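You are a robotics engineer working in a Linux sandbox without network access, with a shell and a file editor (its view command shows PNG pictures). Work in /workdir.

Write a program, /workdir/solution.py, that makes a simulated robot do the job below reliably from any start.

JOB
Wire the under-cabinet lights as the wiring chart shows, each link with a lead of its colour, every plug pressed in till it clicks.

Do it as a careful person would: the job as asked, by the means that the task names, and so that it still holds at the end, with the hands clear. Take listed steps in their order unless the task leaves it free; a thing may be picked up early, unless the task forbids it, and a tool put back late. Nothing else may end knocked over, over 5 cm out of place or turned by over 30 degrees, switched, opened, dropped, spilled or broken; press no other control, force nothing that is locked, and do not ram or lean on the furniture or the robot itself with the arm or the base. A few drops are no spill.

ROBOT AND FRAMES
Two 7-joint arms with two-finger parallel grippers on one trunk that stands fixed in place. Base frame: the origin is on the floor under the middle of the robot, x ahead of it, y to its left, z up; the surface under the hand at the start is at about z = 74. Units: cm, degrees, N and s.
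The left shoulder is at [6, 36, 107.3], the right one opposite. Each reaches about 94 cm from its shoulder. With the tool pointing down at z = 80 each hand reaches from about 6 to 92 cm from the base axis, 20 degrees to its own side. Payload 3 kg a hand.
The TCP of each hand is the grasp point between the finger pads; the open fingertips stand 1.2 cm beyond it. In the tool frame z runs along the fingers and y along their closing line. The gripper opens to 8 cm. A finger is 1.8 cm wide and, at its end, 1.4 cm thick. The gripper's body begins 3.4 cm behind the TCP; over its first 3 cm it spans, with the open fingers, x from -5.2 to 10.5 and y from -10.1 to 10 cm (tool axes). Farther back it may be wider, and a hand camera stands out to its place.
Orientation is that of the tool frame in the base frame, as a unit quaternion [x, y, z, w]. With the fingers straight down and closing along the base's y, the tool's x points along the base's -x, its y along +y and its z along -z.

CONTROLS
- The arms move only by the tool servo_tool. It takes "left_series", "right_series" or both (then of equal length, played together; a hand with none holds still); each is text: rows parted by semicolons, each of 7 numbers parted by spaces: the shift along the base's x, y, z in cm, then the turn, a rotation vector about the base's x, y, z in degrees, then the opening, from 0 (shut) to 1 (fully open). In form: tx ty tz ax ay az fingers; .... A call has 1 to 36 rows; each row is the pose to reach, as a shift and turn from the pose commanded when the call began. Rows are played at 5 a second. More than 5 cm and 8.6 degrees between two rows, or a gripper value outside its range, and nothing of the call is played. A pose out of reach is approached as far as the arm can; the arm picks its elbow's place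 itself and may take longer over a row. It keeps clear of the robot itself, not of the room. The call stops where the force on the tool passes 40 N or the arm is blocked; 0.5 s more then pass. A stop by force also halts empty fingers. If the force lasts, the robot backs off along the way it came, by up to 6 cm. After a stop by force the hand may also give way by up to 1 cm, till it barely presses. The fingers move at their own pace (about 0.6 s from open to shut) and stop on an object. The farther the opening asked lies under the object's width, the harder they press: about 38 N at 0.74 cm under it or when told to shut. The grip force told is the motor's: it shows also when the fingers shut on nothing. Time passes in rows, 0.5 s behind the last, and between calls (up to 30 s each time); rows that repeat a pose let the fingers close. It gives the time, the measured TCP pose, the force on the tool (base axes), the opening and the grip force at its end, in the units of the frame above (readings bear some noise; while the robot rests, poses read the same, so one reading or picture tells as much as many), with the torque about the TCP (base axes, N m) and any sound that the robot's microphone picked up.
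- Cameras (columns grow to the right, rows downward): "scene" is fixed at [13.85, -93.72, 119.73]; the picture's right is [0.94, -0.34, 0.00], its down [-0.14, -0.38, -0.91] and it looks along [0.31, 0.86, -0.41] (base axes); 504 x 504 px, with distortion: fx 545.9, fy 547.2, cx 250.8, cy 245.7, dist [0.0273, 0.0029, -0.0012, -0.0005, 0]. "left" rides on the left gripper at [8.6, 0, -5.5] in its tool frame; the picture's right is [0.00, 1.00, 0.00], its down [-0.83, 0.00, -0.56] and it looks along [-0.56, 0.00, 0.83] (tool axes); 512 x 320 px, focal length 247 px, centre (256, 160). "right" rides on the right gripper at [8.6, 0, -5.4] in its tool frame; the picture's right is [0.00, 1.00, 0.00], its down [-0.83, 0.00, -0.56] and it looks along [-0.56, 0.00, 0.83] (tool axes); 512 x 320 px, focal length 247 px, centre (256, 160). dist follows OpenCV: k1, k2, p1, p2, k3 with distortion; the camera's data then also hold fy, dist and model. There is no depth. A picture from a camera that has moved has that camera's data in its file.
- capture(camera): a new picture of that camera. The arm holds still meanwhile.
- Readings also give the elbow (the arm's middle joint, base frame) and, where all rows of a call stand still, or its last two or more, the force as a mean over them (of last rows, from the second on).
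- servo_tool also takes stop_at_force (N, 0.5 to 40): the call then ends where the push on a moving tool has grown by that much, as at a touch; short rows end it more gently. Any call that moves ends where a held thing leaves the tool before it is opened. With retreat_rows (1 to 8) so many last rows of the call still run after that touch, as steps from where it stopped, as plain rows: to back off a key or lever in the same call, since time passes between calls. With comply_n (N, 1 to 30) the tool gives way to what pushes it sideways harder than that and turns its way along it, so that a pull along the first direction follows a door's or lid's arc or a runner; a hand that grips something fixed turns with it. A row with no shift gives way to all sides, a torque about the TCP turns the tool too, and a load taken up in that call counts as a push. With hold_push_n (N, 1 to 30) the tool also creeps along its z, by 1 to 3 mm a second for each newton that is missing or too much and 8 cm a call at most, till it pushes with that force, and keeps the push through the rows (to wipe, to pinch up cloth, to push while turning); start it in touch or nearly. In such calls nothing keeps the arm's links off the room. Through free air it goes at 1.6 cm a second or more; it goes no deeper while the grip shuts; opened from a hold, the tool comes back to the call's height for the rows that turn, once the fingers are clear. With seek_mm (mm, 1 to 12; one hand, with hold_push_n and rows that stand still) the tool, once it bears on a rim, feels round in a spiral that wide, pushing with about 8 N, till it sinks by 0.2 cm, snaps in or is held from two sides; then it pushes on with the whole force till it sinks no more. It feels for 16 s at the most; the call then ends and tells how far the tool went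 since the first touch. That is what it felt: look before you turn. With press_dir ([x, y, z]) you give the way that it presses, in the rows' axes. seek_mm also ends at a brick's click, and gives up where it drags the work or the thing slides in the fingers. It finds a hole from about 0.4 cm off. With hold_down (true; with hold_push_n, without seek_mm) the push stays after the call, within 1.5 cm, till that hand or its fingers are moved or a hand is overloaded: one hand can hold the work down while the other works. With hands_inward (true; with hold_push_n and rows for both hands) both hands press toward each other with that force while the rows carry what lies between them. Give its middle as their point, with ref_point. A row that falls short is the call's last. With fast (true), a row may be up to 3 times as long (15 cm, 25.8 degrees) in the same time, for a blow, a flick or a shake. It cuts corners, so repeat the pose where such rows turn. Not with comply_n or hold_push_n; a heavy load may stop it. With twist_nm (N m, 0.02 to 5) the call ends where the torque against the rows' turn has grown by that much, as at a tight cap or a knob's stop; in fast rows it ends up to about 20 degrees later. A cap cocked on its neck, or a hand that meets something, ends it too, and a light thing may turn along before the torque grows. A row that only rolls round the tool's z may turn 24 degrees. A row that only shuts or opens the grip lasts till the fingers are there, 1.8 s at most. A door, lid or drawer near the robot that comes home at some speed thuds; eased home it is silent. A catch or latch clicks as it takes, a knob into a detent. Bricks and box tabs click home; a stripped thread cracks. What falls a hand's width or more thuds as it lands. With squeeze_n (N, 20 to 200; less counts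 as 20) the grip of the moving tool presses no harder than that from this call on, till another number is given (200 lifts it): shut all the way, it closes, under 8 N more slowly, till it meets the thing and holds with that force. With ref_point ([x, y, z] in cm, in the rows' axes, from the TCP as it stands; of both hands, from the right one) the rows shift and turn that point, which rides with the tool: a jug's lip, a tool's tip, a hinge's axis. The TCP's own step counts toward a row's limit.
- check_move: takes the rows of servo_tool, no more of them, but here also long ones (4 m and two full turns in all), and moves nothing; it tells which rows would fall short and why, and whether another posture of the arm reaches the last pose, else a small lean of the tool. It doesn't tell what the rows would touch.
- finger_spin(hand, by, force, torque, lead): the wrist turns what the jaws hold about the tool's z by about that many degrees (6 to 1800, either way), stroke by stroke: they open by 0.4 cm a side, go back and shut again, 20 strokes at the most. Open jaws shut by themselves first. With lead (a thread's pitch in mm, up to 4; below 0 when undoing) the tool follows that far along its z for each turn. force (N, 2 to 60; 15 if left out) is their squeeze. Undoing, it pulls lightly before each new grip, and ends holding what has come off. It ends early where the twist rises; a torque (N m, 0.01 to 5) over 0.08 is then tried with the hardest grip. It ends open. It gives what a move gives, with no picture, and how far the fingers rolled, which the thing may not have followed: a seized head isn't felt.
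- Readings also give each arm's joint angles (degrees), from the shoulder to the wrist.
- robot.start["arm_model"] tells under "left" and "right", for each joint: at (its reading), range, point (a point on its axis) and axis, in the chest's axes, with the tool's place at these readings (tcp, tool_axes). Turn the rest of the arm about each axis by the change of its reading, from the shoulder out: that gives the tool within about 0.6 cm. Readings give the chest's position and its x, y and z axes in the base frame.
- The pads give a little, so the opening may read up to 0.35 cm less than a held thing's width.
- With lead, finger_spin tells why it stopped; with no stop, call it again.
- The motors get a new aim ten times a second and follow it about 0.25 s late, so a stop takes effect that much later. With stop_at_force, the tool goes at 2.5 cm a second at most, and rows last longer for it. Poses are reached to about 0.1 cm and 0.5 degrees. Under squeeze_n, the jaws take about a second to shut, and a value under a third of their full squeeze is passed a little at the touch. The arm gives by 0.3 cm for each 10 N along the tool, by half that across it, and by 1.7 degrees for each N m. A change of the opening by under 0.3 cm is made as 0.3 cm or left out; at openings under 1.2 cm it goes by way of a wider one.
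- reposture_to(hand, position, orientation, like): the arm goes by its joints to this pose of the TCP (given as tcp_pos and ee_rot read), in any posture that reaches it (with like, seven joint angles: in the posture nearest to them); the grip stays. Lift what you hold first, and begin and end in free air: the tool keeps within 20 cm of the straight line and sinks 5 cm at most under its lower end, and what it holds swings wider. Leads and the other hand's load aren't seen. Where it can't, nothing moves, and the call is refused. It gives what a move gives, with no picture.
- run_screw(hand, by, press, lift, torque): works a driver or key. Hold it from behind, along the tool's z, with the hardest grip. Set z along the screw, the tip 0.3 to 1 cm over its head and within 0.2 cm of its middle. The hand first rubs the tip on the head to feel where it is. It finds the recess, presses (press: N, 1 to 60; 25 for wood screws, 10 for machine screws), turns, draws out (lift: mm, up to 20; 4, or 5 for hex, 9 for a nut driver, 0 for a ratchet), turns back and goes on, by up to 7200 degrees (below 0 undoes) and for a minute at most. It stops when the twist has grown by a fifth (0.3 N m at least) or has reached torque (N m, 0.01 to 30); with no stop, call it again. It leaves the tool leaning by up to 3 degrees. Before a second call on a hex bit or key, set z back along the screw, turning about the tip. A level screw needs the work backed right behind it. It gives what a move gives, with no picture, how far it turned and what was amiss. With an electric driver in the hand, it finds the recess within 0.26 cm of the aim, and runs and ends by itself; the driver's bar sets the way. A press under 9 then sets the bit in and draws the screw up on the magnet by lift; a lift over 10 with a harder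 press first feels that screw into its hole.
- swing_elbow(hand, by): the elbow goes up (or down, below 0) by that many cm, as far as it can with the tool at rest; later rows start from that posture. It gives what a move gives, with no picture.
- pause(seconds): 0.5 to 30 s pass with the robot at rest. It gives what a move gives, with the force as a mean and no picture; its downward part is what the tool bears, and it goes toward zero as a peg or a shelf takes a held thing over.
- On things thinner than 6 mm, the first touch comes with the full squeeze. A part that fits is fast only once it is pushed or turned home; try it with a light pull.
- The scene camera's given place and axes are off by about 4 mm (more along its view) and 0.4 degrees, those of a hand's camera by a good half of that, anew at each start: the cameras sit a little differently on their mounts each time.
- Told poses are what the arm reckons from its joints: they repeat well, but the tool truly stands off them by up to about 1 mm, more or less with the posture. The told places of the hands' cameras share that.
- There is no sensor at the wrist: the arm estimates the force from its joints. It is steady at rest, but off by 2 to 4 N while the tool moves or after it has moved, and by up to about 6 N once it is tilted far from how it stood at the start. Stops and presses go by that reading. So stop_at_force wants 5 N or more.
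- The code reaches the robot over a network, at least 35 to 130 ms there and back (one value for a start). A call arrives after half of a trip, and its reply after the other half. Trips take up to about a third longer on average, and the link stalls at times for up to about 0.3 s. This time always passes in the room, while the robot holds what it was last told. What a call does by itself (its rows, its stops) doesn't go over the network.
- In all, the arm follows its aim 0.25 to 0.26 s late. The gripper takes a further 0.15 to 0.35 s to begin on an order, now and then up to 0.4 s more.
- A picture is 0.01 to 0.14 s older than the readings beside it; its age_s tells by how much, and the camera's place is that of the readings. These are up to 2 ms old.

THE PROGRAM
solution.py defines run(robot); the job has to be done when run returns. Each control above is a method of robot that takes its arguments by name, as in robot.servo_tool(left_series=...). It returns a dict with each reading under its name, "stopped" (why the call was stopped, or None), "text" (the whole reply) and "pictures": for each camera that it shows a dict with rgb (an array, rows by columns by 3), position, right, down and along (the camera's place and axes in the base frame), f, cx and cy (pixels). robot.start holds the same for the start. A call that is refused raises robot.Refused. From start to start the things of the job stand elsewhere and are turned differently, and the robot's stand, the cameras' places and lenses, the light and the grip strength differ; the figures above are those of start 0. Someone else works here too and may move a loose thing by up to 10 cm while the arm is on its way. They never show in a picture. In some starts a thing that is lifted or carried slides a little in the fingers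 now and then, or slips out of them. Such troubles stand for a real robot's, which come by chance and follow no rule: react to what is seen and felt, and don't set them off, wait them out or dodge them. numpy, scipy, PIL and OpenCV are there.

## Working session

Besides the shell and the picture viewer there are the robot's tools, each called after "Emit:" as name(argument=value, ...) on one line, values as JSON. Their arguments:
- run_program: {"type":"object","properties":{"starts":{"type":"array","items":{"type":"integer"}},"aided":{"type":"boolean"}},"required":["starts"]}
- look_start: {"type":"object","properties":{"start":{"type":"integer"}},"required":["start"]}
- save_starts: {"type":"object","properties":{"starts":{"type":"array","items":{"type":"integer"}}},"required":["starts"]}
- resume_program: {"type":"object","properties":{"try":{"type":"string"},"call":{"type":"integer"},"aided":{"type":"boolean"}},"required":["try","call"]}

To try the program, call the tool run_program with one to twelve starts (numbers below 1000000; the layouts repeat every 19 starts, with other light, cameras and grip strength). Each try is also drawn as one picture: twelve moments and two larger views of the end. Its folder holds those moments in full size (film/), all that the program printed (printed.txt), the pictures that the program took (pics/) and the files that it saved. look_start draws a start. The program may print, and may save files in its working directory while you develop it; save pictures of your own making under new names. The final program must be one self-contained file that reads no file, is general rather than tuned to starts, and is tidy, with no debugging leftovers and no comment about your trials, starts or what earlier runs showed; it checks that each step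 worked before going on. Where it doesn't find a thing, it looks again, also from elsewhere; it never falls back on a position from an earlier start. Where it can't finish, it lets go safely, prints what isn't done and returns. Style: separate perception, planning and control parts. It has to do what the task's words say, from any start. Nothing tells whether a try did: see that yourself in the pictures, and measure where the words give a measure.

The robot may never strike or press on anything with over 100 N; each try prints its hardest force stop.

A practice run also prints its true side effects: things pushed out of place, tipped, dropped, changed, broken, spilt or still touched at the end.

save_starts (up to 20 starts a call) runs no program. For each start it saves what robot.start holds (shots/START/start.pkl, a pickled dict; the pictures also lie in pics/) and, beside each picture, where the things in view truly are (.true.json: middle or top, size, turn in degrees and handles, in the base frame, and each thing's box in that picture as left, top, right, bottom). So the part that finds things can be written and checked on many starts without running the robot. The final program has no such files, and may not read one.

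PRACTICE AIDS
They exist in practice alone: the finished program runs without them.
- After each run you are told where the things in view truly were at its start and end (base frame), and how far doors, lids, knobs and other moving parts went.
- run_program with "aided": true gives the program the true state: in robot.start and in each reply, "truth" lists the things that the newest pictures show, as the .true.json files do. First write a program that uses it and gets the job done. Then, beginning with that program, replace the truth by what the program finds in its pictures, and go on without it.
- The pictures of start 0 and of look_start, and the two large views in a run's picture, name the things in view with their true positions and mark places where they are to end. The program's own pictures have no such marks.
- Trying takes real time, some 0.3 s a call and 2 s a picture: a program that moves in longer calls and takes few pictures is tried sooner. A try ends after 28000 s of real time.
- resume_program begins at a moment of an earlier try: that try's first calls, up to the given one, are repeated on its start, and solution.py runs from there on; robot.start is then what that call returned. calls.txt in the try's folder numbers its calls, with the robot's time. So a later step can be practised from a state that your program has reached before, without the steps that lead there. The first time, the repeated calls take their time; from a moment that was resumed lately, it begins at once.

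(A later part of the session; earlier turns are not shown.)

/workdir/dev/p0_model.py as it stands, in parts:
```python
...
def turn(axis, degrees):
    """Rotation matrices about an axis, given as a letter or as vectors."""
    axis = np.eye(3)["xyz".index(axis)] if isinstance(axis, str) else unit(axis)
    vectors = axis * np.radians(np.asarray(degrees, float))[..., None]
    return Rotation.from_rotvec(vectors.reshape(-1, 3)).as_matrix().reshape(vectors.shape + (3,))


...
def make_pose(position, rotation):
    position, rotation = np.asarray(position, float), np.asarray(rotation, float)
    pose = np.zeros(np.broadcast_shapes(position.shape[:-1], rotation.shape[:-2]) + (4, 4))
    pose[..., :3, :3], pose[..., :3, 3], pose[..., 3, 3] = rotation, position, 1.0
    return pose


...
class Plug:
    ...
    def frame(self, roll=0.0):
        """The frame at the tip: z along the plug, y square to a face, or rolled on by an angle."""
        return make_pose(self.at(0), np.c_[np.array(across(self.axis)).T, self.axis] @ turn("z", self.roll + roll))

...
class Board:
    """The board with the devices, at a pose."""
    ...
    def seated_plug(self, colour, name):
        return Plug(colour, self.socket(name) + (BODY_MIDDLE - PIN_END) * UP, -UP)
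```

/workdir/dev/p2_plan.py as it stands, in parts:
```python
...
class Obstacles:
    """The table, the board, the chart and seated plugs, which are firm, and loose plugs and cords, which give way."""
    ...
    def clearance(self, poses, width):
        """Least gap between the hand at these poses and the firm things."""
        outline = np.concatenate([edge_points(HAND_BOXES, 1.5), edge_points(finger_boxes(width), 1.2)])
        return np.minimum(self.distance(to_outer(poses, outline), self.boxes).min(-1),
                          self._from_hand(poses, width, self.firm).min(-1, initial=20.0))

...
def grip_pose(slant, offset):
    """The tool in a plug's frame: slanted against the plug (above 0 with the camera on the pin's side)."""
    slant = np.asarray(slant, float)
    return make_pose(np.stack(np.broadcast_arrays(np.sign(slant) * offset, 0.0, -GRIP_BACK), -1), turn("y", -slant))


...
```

```bash
cd /workdir && cat > tmp/t64.py <<'E'
# tethered transfers in short
import glob,re,sys
import numpy as np
np.set_printoptions(precision=2,suppress=True,linewidth=200)
back='-a' not in sys.argv
for f in sorted(sum((glob.glob(f'runs/{p}*/trace.txt') for p in sys.argv[1:]),[])):
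    for s in open(f).read().split('=====')[1:]:
        link=eval(re.match(r' (\(.*?\))',s)[1]); teth='\nfree' in s.split('\ntransfer')[0]
        if not teth or back and link[2] not in('range IN','sink IN'): continue
        t=re.search(r'mine az (\S+) tilt (\d+)',s)
        parts=s.split('\ntransfer')[1:]
        for part in parts or ['']:
            m=re.match(r' (\w+) (\S+) slant (\S+) offset (\S+) droll (\S+).*? lean (\d+)',part)
            if not m: print(f[5:17],link[2],'no transfer'); continue
            sl,off=float(m[3]),float(m[4]); a=np.radians(sl); nom=-off*np.array([np.cos(a),0,-np.sin(a)])+0.7*np.array([np.sin(a),0,np.cos(a)])
            pre=part.split('seek_mm')[0]
            N=[(np.array(list(map(float,q[1].split()))),int(q[0])) for q in re.findall(r'tilt (\d+) in tool \[(.*?)\]',pre[pre.rfind('\n  ',0,pre.rfind('capture')):])]
            o=min(N,key=lambda n:np.linalg.norm(n[0]-nom)) if N else None
            sk=re.search(r'\nseek (\[.*?\]) turned (\S+) w (\S+) (\w+) (\w+)',part); sb=re.search(r'SETBACK (.*)',part)
            print(f[5:17],link[2][:5],'RESEAT'*('RESEAT' in s),t and t.groups(),m[1][0],'cost',m[2],'s',m[3],'off',m[4],'dr',m[5],'lean',m[6],'|',o and ((o[0]-nom)[::2],o[1]),'| seek',sk and (sk[1],sk[4][0],sk[5][0]),'regrips',part.count('\nregrip'),sb[1][:40] if sb else '')
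E
python tmp/t64.py 045
```

```text
045_start102 range  ('-133', '52') r cost 1.96 s 42 off 0.93 dr 180 lean 8 | (array([-0.05,  0.28]), 11) | seek ('[ 0.05 -0.11  0.73]', 'T', 'F') regrips 2 
045_start102 sink   ('138', '51') r cost 2.14 s 42 off 0.93 dr 90 lean 8 | (array([-0.07,  0.2 ]), 11) | seek ('[0.45 0.12 0.86]', 'T', 'F') regrips 4 
045_start105 range  ('-135', '53') r cost 1.92 s 42 off 0.93 dr 180 lean 8 | (array([0.28, 0.42]), 12) | seek ('[0.45 0.62 1.07]', 'T', 'F') regrips 2 
045_start105 sink   ('123', '49') l cost 2.74 s 42 off 0.93 dr 90 lean 8 | (array([0.11, 0.12]), 11) | seek ('[0.39 0.07 0.83]', 'T', 'F') regrips 4 
045_start110 range  ('116', '31') l cost 1.9 s 42 off 0.93 dr 180 lean 8 | (array([-0.34,  0.39]), 10) | seek ('[-0.39  0.15  0.55]', 'T', 'F') regrips 2 
045_start110 sink   ('142', '52') r cost 2.48 s 42 off 0.93 dr 90 lean 8 | (array([0.07, 0.08]), 11) | seek ('[0.46 0.17 0.88]', 'T', 'F') regrips 3 
045_start128 range  ('-133', '49') l cost 2.99 s 42 off 0.93 dr 180 lean 8 | (array([-0.12,  0.06]), 12) | seek ('[0.31 0.2  0.69]', 'T', 'F') regrips 2 
045_start128 sink   ('139', '53') l cost 2.58 s 42 off 0.93 dr 90 lean 8 | (array([0.01, 0.37]), 9) | seek ('[-0.02  0.21  0.28]', 'T', 'T') regrips 1 
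045_start147 range  ('-138', '52') l cost 2.31 s 42 off 0.93 dr 180 lean 8 | (array([-0.1 ,  0.21]), 9) | seek ('[-0.13  0.05  0.13]', 'T', 'T') regrips 1 
045_start147 sink   ('-77', '50') l cost 3.98 s 42 off 0.93 dr 90 lean 8 | (array([-0.29,  0.65]), 18) | seek ('[0.72 0.06 0.57]', 'T', 'F') regrips 1 the fingers hold no plug
045_start150 range  ('150', '52') l cost 1.9 s 42 off 0.93 dr 180 lean 8 | (array([ 0.02, -0.08]), 9) | seek ('[ 0.05  0.02 -0.  ]', 'T', 'T') regrips 1 
045_start150 sink   ('137', '51') r cost 2.74 s 42 off 0.93 dr 90 lean 8 | (array([-0.14,  0.08]), 9) | seek ('[0.22 0.09 0.59]', 'T', 'F') regrips 2 
```

```bash
cd /workdir && cat > tmp/t65.py <<'E'
import re,sys
f=open(f'runs/{sys.argv[1]}/trace.txt').read().split('=====')[1:]
s=f[int(sys.argv[2])]
s=s[s.index(sys.argv[3] if len(sys.argv)>3 else '\ntransfer'):]
for l in s.split('\n')[:int(sys.argv[4]) if len(sys.argv)>4 else 200]:
    l=re.sub(r" q \[[^]]*\]",'',l); l=re.sub(r"servo_tool \{'\w+_series': '(\d+) rows'(.*?)\}",r'\1r\2',l); l=re.sub(r'stopped in row (\d+) \(\w+ hand\): ',r'\1 ',l); l=l.replace('; the commanded pose is now the measured one','').replace("'stop_at_force'",'saf').replace('(the readings are from after the stop)','')
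    print(l[:230])
E
python tmp/t65.py 045_start102 3 | tail -48; python tmp/t65.py 045_start147 3 '
free' | cut -c1-260
```

```text
  136 capture right #26
    near [72.5, 12.8, 81.9] yaw 77.0 tilt 11 in tool [-0.29 -0.09  1.34]
  137 3r, 'hold_push_n': 25, 'seek_mm': 6, 'press_dir': [0, 0, -1] t=319/475 [71.52, 13.26, 80.79] w 1.23 F [-0.4, -1.0, 0.6] STOP 3 it sank and bears again, or is held from two sides the right tool went since the first touch: [-0
    near [72.4, 13.0, 79.8] yaw 79.0 tilt 14 in tool [-0.19 -0.06  1.34]
seek [0.45 0.12 0.86] turned 2.4 w 1.23 True False
  138 4r t=321/480 [71.52, 13.26, 80.79] w 2.24 F [1.8, -0.2, -0.8] 
    near [72.3, 13.0, 79.9] yaw 80.0 tilt 10 in tool [-0.16 -0.08  1.2 ]
  139 3r, saf: 12 t=322/483 [71.29, 13.04, 80.64] w 2.24 F [1.8, 0.8, -0.6] 
    near [72.3, 12.9, 79.9] yaw 80.0 tilt 10 in tool [-0.43  0.04  1.18]
  140 4r t=324/487 [71.28, 13.05, 80.65] w 1.23 F [1.6, 0.4, -0.5] 
    near [72.3, 12.9, 79.9] yaw 80.0 tilt 10 in tool [-0.44  0.03  1.2 ]
  141 29r, saf: 34 t=328/500 [71.25, 13.18, 80.47] w 1.23 F [0.8, -2.3, 1.8] STOP 19 the force on the tool changed by as much as was asked; the commanded pose now lies on the row's line, as far along as the tool got
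    near [72.3, 13.0, 79.8] yaw 79.0 tilt 9 in tool [-0.5   0.01  1.16]
regrip [ 0.04  0.07 -0.19] 3
  142 4r t=330/504 [71.26, 13.15, 80.38] w 2.24 F [1.0, 0.2, -0.4] 
    near [72.1, 12.9, 79.8] yaw 79.0 tilt 5 in tool [-0.4  -0.1   0.97]
  143 2r, saf: 12 t=331/506 [71.36, 13.1, 80.61] w 2.24 F [0.7, 0.9, -0.7] 
    near [72.1, 12.9, 79.8] yaw 79.0 tilt 5 in tool [-0.18 -0.07  1.1 ]
  144 4r t=333/511 [71.35, 13.12, 80.61] w 1.23 F [0.6, 1.6, -0.7] 
    near [72.1, 13.0, 79.8] yaw 80.0 tilt 5 in tool [-0.18  0.01  1.1 ]
  145 29r, saf: 34 t=338/523 [71.36, 13.13, 80.42] w 1.23 F [-0.2, 1.1, 2.5] STOP 20 the force on the tool changed by as much as was asked; the commanded pose now lies on the row's line, as far along as the tool got
    near [72.1, 13.0, 79.6] yaw 80.0 tilt 6 in tool [-0.15 -0.    1.1 ]
regrip [-0.05  0.06 -0.21] 3
  146 4r t=339/527 [71.38, 13.07, 80.34] w 2.24 F [0.8, 1.6, 0.1] 
    near [72.1, 13.0, 79.6] yaw 80.0 tilt 4 in tool [-0.18  0.06  1.02]
  147 3r, saf: 12 t=341/530 [71.07, 13.15, 80.72] w 2.24 F [0.6, 0.9, -1.1] 
    near [72.1, 13.0, 79.6] yaw 80.0 tilt 4 in tool [-0.23  0.03  1.51]
  148 4r t=342/534 [71.07, 13.15, 80.73] w 1.23 F [0.4, 0.4, -0.9] 
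    near [72.0, 13.0, 79.6] yaw 80.0 tilt 4 in tool [-0.15  0.01  1.46]
  149 29r, saf: 34 t=347/548 [71.07, 13.22, 80.34] w 1.23 F [0.7, -0.7, 1.9] STOP 21 the force on the tool changed by as much as was asked; the commanded pose now lies on the row's line, as far along as the tool got heard: snap
    near [72.0, 13.0, 79.3] yaw 80.0 tilt 4 in tool [-0.2  -0.06  1.4 ]
regrip [ 0.    0.08 -0.34] 4
  150 4r t=349/551 [71.05, 13.1, 80.26] w 2.24 F [1.3, 1.2, -0.3] 
    near [72.0, 13.0, 79.3] yaw 80.0 tilt 4 in tool [-0.25  0.07  1.33]
  151 1r, saf: 12 t=350/553 [71.21, 13.11, 80.14] w 2.24 F [1.8, 1.9, -0.1] 
    near [72.0, 13.0, 79.3] yaw 80.0 tilt 4 in tool [-0.19  0.03  1.14]
  152 4r t=351/558 [71.22, 13.09, 80.26] w 1.23 F [1.6, 0.6, 1.8] 
    near [72.0, 12.9, 79.3] yaw 80.0 tilt 3 in tool [-0.13 -0.05  1.24]
  153 29r, saf: 22 t=354/566 [71.19, 13.14, 80.23] w 1.23 F [1.6, 0.0, 2.5] STOP 12 the force on the tool changed by as much as was asked; the commanded pose now lies on the row's line, as far along as the tool got
    near [72.0, 13.0, 79.3] yaw 80.0 tilt 3 in tool [-0.15  0.    1.23]
regrip [-0.02  0.03  0.02] 4
  154 4r t=356/570 [71.22, 13.17, 80.13] w 2.2 F [0.9, 0.4, -1.9] 
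    near [72.0, 13.0, 79.3] yaw 80.0 tilt 3 in tool [-0.19 -0.03  1.13]
  155 5r, saf: 12 t=359/577 [66.26, 13.94, 83.33] w 2.2 F [1.8, 0.1, 0.0] 
  156 13r, saf: 12 t=367/584 [66.23, 14.03, 100.98] w 2.2 F [1.3, 0.1, -1.2] 
  157 4r t=368/586 [58.03, 13.95, 105.92] w 2.2 F [1.9, 0.3, -1.4] 
  158 reposture_to {'hand': 'right', 'position': [32.0, -62.0, 112.0], 'orientation': [0.4, 0.9, 0.0, 0.0], 'like': [-45.0, -25.0, 0.0, 140.0, 0.0, 60.0, 0.0]} t=372/589 [32.02, -62.02, 111.99] w 2.2 F [-0.3, 0.5, 0.4] 


free [([3.6, 1.6, 7.1], [0.58, 0.04, -0.81], 12, 0.54)]
  113 7r, saf: 12 t=262/371 [48.82, -7.38, 100.95] w 7.95 F [2.1, 2.6, 0.3] 
  114 3r t=263/372 [48.87, -7.37, 106.02] w 7.95 F [-0.3, 2.5, -0.6] 
  115 reposture_to {'hand': 'left', 'position': [50.8, -1.4, 106.0], 'orientation': [0.4, 0.9, -0.0, 0.0], 'like': [40.5, 4.7, -0.8, 115.3, 0.9, 56.0, -10.8]} t=268/375 [50.8, -1.39, 105.99] w 7.95 F [0.2, 0.4, 0.0] 
  116 check_move {'left_series': '7 rows'} every row is in reach
  117 3r t=269/376 [50.79, -1.51, 95.06] w 7.95 F [0.5, 0.1, 0.6] 
  118 capture left #25
  119 7r t=271/378 [46.5, -7.34, 93.47] w 7.95 F [2.5, 1.6, 1.0] 
  120 capture left #26
  121 7r t=274/380 [50.82, -13.42, 94.97] w 7.95 F [1.6, -0.1, 0.0] 
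  122 capture left #27
  123 8r t=276/382 [56.16, -7.39, 99.5] w 7.95 F [-0.3, 0.8, 1.3] 
  124 capture left #28
loose [('white', [46.6, -41.7], 0.99), ('red', [33.8, 1.9], 0.99), ('red', [33.6, 6.4], 0.99), ('white', [46.4, -37.3], 0.99), ('blue', [45.6, -27.8], 0.98), ('black', [47.1, 22.6], 0.95), ('blue', [43.2, -31.6], 0.92), ('black', 
free [([-1.6, -1.4, 1.8], [0.18, -0.75, -0.64], -30, 0.85), ([2.2, 6.2, 4.2], [-0.24, -0.42, 0.88], -51, 0.54), ([1.8, 4.4, 10.2], [0.18, -0.27, -0.95], -166, 0.53), ([17.4, -13.5, 1.2], [-0.18, 0.09, 0.98], 29, 0.52)]
truth white barrel plug [48.5, -10.5, 75.6] yaw -39.0 tilt 49 | err [-0.16  0.13  0.32] mine az -77 tilt 50
  125 3r t=284/395 [56.22, -7.33, 105.98] w 7.95 F [-0.2, 0.8, 0.2] 
  126 reposture_to {'hand': 'left', 'position': [44.0, -12.7, 106.0], 'orientation': [-0.6, 0.8, -0.2, 0.2], 'like': [-44.0, -65.5, 85.2, 120.7, 66.6, 48.9, 87.5]} t=288/397 [44.06, -12.58, 106.01] w 7.95 F [0.9, -1.4, 1.3] 
  127 check_move {'left_series': '14 rows'} every row is in reach
transfer left 3.98 slant 42 offset 0.93 droll 90 grasp z [ 0.52 -0.15 -0.84] end z [ 0.55 -0.1  -0.83] 14 goal y [ 0.98 -0.17  0.  ] lean 8
  128 6r t=290/399 [42.25, -12.67, 83.65] w 7.95 F [1.7, -2.2, 1.8] 
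  129 capture left #29
hover [ 0.03 -0.06 -0.1 ] [ 0.01  0.01 -0.01] 0.86 0.9 1.0
truth white barrel plug [48.5, -10.5, 75.6] yaw -39.0 tilt 49 | err [-0.12  0.07  0.22] mine az -76 tilt 50
  130 4r t=292/402 [45.81, -11.38, 79.09] w 2.94 F [-1.5, -3.6, 1.5] 
    near [48.5, -10.5, 75.6] yaw -39.0 tilt 49 in tool [-1.55 -0.03  4.22]
  131 7r, saf: 8 t=294/407 [47.78, -10.5, 76.77] w 2.94 F [-0.6, -2.9, 1.4] 
    near [48.7, -10.4, 75.5] yaw -51.0 tilt 54 in tool [-0.32 -0.01  1.54]
  132 4r t=296/409 [47.75, -10.44, 76.84] w 1.29 F [0.7, -2.9, 2.9] 
    near [48.9, -10.3, 75.5] yaw -30.0 tilt 58 in tool [-0.43 -0.14  1.71]
  133 5r t=298/413 [47.77, -10.43, 78.8] w 1.26 F [0.4, -2.3, -2.1] 
    near [48.9, -10.2, 77.4] yaw -27.0 tilt 58 in tool [-0.51 -0.08  1.74]
  134 31r t=304/429 [61.22, -2.03, 82.8] w 1.23 F [2.4, -2.1, 1.3] 
    near [62.6, -2.4, 81.7] yaw -109.0 tilt 18 in tool [-0.56 -0.13  1.71]
  135 capture left #30
    near [62.6, -2.4, 81.6] yaw -109.0 tilt 18 in tool [-0.51 -0.12  1.79]
  136 3r, 'hold_push_n': 25, 'seek_mm': 6, 'press_dir': [0, 0, -1] t=312/449 [61.6, -1.87, 80.49] w 1.18 F [1.5, -2.9, 4.5] STOP 3 it sank and bears again, or is held from two sides the left tool went since the first touch: [0.21,
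    near [63.0, -2.2, 79.8] yaw -101.0 tilt 28 in tool [-0.68 -0.06  1.44]
seek [0.72 0.06 0.57] turned 5.3 w 1.18 True False
  137 4r t=314/454 [61.61, -1.86, 80.41] w 2.18 F [0.0, -1.8, 2.5] 
    near [63.3, -3.5, 79.3] yaw -163.0 tilt 58 in tool [-0.8  -1.29  2.11]
  138 6r, saf: 12 t=316/458 [60.99, -1.96, 80.65] w 2.18 F [2.5, -1.4, 0.0] 
    near [63.3, -3.6, 79.3] yaw -164.0 tilt 61 in tool [-1.37 -1.23  2.54]
  139 4r t=318/462 [61.0, -1.96, 80.65] w 0.0 F [2.4, -1.6, 0.0] 
    near [63.2, -3.6, 79.3] yaw -164.0 tilt 60 in tool [-1.28 -1.24  2.48]
regrip [-0.03 -0.    0.  ] 3
  140 4r t=320/466 [61.0, -1.95, 80.65] w 2.21 F [2.5, -1.4, 0.1] 
    near [63.2, -3.6, 79.3] yaw -164.0 tilt 60 in tool [-1.28 -1.25  2.48]
  141 5r, saf: 12 t=323/472 [55.98, -1.13, 83.86] w 2.21 F [3.8, -1.2, 0.0] 
  142 13r, saf: 12 t=330/477 [55.97, -1.09, 100.96] w 2.21 F [1.6, -1.2, -1.3] 
  143 3r t=332/479 [55.98, -1.1, 106.07] w 2.21 F [0.5, -1.9, -1.8] 
SETBACK the fingers hold no plug
  144 capture scene #31
  145 reposture_to {'hand': 'left', 'position': [32.0, 62.0, 112.0], 'orientation': [-0.4, 0.9, 0.0, 0.0], 'like': [-45.0, -25.0, 0.0, 140.0, 0.0, 60.0, 0.0]} t=335/483 [32.02, 62.01, 112.04] w 2.21 F [0.5, 0.2, 0.2] 
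```

```bash
cd /workdir && cat > tmp/t66.py <<'E'
for f in ('p0_model','p1_percept','p2_plan'): exec(open(f'dev/{f}.py').read())
np.set_printoptions(precision=1,suppress=True,linewidth=250)
b=Board(60,0,74,0)
for sock,seated in (('range IN',['hub 2']),('sink IN',['hub 2','hub 1','range IN'])):
    ob=Obstacles(b,[b.seated_plug('white',s) for s in seated]); g=b.seated_plug('white',sock)
    rolls=np.arange(0,360,5.0); frames=g.frame()@make_pose(np.zeros(3),turn('z',rolls))
    z=(frames@grip_pose(34,.93))[:,:3,2]; bear=np.degrees(np.arctan2(z[:,1],z[:,0])); o=np.argsort(bear); o=o[np.abs(bear[o])<91]
    print(sock); print('bearing     ',' '.join('%4d'%round(x) for x in bear[o]))
    for back in (3.1,3.5):
      GRIP_BACK=back
      for s in (34,36,38,40,42,46):
        c=ob.clearance(frames[o]@grip_pose(s,.93),2.2); print(back,s,'     ',' '.join('%4.1f'%x if x>=0 else '   .' for x in c))
E
python tmp/t66.py
```

```text
range IN
bearing       -90  -85  -80  -75  -70  -65  -60  -55  -50  -45  -40  -35  -30  -25  -20  -15  -10   -5    0    5   10   15   20   25   30   35   40   45   50   55   60   65   70   75   80   85   90
3.1 34          .    .  0.1  0.3  0.6    .    .    .    .    .    .    .    .    .  0.2  0.5  0.5  0.6  0.6  0.6  0.5  0.6  0.4    .    .    .  0.2  0.3  0.3  0.3  0.3  0.3  0.3  0.3  0.3  0.3    .
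3.1 36          .    .    .    .  0.4  0.0    .    .    .    .    .    .    .    .  0.1  0.1  0.1  0.2  0.4  0.2  0.2  0.2  0.2    .    .    .    .    .    .    .    .    .  0.2    .    .    .    .
3.1 38          .    .    .    .  0.2    .    .    .    .    .    .    .    .    .    .    .    .  0.1  0.3    .    .    .  0.0    .    .    .    .    .    .    .    .    .  0.2    .    .    .    .
3.1 40          .    .    .    .  0.0    .    .    .    .    .    .    .    .    .    .    .    .  0.1  0.2    .    .    .    .    .    .    .    .    .    .    .    .    .  0.1    .    .    .    .
3.1 42          .    .    .    .    .    .    .    .    .    .    .    .    .    .    .    .    .    .  0.1    .    .    .    .    .    .    .    .    .    .    .    .    .  0.0    .    .    .    .
3.1 46          .    .    .    .    .    .    .    .    .    .    .    .    .    .    .    .    .    .    .    .    .    .    .    .    .    .    .    .    .    .    .    .    .    .    .    .    .
3.5 34          .    .  0.4  0.7  0.9  0.1  0.1  0.1  0.1  0.1  0.1  0.1  0.1  0.1  0.3  0.8  0.9  0.9  1.0  0.9  0.9  0.9  0.6  0.1    .  0.2  0.6  0.7  0.7  0.7  0.7  0.7  0.7  0.7  0.7  0.6  0.2
3.5 36          .    .  0.2  0.3  0.8  0.0    .    .    .    .    .    .    .    .  0.2  0.5  0.5  0.6  0.6  0.6  0.5  0.6  0.4    .    .  0.1  0.3  0.3  0.3  0.3  0.3  0.3  0.4  0.3  0.3  0.3  0.1
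3.5 38          .    .    .  0.0  0.6  0.0    .    .    .    .    .    .    .    .  0.2  0.2  0.2  0.2  0.3  0.2  0.2  0.3  0.3    .    .    .    .    .    .    .    .    .  0.2    .    .    .    .
3.5 40          .    .    .    .  0.4    .    .    .    .    .    .    .    .    .    .    .    .  0.1  0.2    .    .    .  0.1    .    .    .    .    .    .    .    .    .  0.3    .    .    .    .
3.5 42          .    .    .    .  0.2    .    .    .    .    .    .    .    .    .    .    .    .    .  0.1    .    .    .    .    .    .    .    .    .    .    .    .    .  0.1    .    .    .    .
3.5 46          .    .    .    .    .    .    .    .    .    .    .    .    .    .    .    .    .    .    .    .    .    .    .    .    .    .    .    .    .    .    .    .  0.1    .    .    .    .
sink IN
bearing       -90  -85  -80  -75  -70  -65  -60  -55  -50  -45  -40  -35  -30  -25  -20  -15  -10   -5    0    5   10   15   20   25   30   35   40   45   50   55   60   65   70   75   80   85   90
3.1 34          .  0.3  0.3  0.3  0.6    .    .    .    .    .    .    .    .    .  0.0  0.6  0.6  0.6  0.6  0.6  0.5  0.5  0.4    .    .    .    .    .    .    .    .    .  0.6  0.3  0.3    .    .
3.1 36          .    .    .    .  0.6  0.0    .    .    .    .    .    .    .    .    .  0.5  0.3  0.3  0.3  0.2  0.1  0.1  0.1    .    .    .    .    .    .    .    .  0.0  0.6    .    .    .    .
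3.1 38          .    .    .    .  0.5    .    .    .    .    .    .    .    .    .    .  0.3    .    .  0.0  0.1    .    .    .    .    .    .    .    .    .    .    .    .  0.6    .    .    .    .
3.1 40          .    .    .    .  0.3    .    .    .    .    .    .    .    .    .    .  0.1    .    .    .  0.1    .    .    .    .    .    .    .    .    .    .    .    .  0.5    .    .    .    .
3.1 42          .    .    .    .  0.3    .    .    .    .    .    .    .    .    .    .    .    .    .    .    .    .    .    .    .    .    .    .    .    .    .    .    .  0.3    .    .    .    .
3.1 46          .    .    .    .  0.0    .    .    .    .    .    .    .    .    .    .    .    .    .    .    .    .    .    .    .    .    .    .    .    .    .    .    .    .    .    .    .    .
3.5 34        0.2  0.6  0.7  0.7  0.9  0.1    .    .    .    .    .  0.1  0.0    .  0.3  0.8  0.9  0.9  1.0  0.9  0.9  0.8  0.4    .    .    .    .    .    .    .  0.1  0.1  0.9  0.7  0.5    .    .
3.5 36        0.1  0.3  0.3  0.3  0.8  0.0    .    .    .    .    .    .    .    .    .  0.7  0.6  0.6  0.6  0.6  0.5  0.5  0.4    .    .    .    .    .    .    .    .  0.0  0.8  0.3  0.3    .    .
3.5 38          .    .    .    .  0.7  0.0    .    .    .    .    .    .    .    .    .  0.6  0.3  0.3  0.3  0.2  0.2  0.2  0.2    .    .    .    .    .    .    .    .  0.0  0.8  0.0    .    .    .
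3.5 40          .    .    .    .  0.5    .    .    .    .    .    .    .    .    .    .  0.4  0.0    .  0.0  0.1    .    .    .    .    .    .    .    .    .    .    .    .  0.8    .    .    .    .
3.5 42          .    .    .    .  0.3    .    .    .    .    .    .    .    .    .    .  0.2    .    .    .    .    .    .    .    .    .    .    .    .    .    .    .    .  0.6    .    .    .    .
3.5 46          .    .    .    .  0.2    .    .    .    .    .    .    .    .    .    .    .    .    .    .    .    .    .    .    .    .    .    .    .    .    .    .    .  0.2    .    .    .    .
```

```bash
cd /workdir && cat dev/load.py; grep -n -A12 "^===== ('white', 'hub 2'" runs/045_start102/trace.txt | sed -n 14,30p | cut -c1-150
```

```text
import sys,glob,pickle,json,numpy as np,cv2,time
np.set_printoptions(precision=2,suppress=True,linewidth=200)
for f in sorted(glob.glob('/workdir/dev/p[0-9]_*.py')): exec(compile(open(f).read(),f,'exec'))
def oldview(e,mounts):
    tag,h,p,st=e
    T=make_pose(st[h+'_tcp_pos'],Rotation.from_quat(st[h+'_ee_rot']).as_matrix())
    return View(p,h,T,st[h+'_gripper_width'],mounts[h])
def mont(ims, cols):
    h=max(i.shape[0] for i in ims); w=max(i.shape[1] for i in ims)
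    M=np.zeros(((len(ims)+cols-1)//cols*h,cols*w,3),np.uint8)
    for k,i in enumerate(ims): M[(k//cols)*h:(k//cols)*h+i.shape[0],(k%cols)*w:(k%cols)*w+i.shape[1]]=i
    return M
def draw(v,plugs=(),board=None,txt='',sc=1,base=None):
    im=np.ascontiguousarray((v.rgb if base is None else base)[:,:,::-1]).copy()
    if sc!=1: im=cv2.resize(im,None,fx=sc,fy=sc,interpolation=cv2.INTER_CUBIC)
    P=lambda X: tuple(int(round(c)) for c in (v.project(X)[0]+.5)*sc-.5)
    if board is not None:
        for n in SOCKETS: cv2.circle(im,P(board.socket(n)),1,(0,255,0),-1)
    for p in plugs:
        cv2.line(im,P(p.at(0)),P(p.at(4.8)),(0,200,0),1); cv2.circle(im,P(p.at(0)),2,(255,0,255),-1)
        cv2.circle(im,P(p.at(1)),1,(0,255,255),-1);cv2.circle(im,P(p.at(3.6)),1,(0,255,255),-1)
    im=np.ascontiguousarray(im[::-1,::-1]); cv2.putText(im,txt,(5,im.shape[0]-8),0,0.5,(0,255,255),1); return im
def loadlog(run):
    L=pickle.load(open(f'/workdir/runs/{run}/log.pkl','rb'))
    for e in L:
        if isinstance(e[2]['rgb'],bytes): e[2]['rgb']=cv2.imdecode(np.frombuffer(e[2]['rgb'],'u1'),1)
    return L
--
81:===== ('white', 'hub 2', 'range IN') 0
82-  58 reposture_to {'hand': 'right', 'position': [54.6, 7.6, 106.0], 'orientation': [0.4, 0.9, -0.0, 0.0], 'like': [55.5, 19.4, -14.5, 94.7, 0.8, 66
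83-  59 check_move {'right_series': '7 rows'} every row is in reach
84-  60 servo_tool {'right_series': '5 rows'} t=119/142 [54.58, 7.59, 89.31] w 7.94 F [-0.2, 1.2, -0.7] q [52, 31, -10, 103, 2, 47, 92] 
85-  61 capture right #13
86-  62 servo_tool {'right_series': '7 rows'} t=121/144 [51.6, 3.52, 88.14] w 7.94 F [0.8, 1.7, -0.8] q [46, 22, -5, 122, -11, 29, 51] 
87-  63 capture right #14
88-  64 servo_tool {'right_series': '7 rows'} t=124/146 [54.54, -0.58, 89.34] w 7.94 F [0.0, 1.7, -1.0] q [28, 21, 8, 120, -3, 35, -12] 
89-  65 capture right #15
90-  66 servo_tool {'right_series': '8 rows'} t=126/148 [59.01, 3.53, 93.13] w 7.94 F [-1.3, 0.7, 0.1] q [30, 41, 4, 77, 11, 83, 30] 
91-  67 capture right #16
92-loose [('white', [50.0, 8.6], 0.99), ('red', [56.5, 29.7], 0.99), ('white', [51.9, 12.6], 0.99), ('red', [56.0, 25.3], 0.99), ('blue', [51.1, -19.8
93-free [([-10.0, 2.4, 0.7], [0.93, -0.38, 0.01], 0, 0.99), ([-8.3, 6.5, 0.8], [0.92, -0.38, 0.02], -9, 0.99), ([-4.3, 1.8, 1.7], [-0.54, -0.58, -0.61
```

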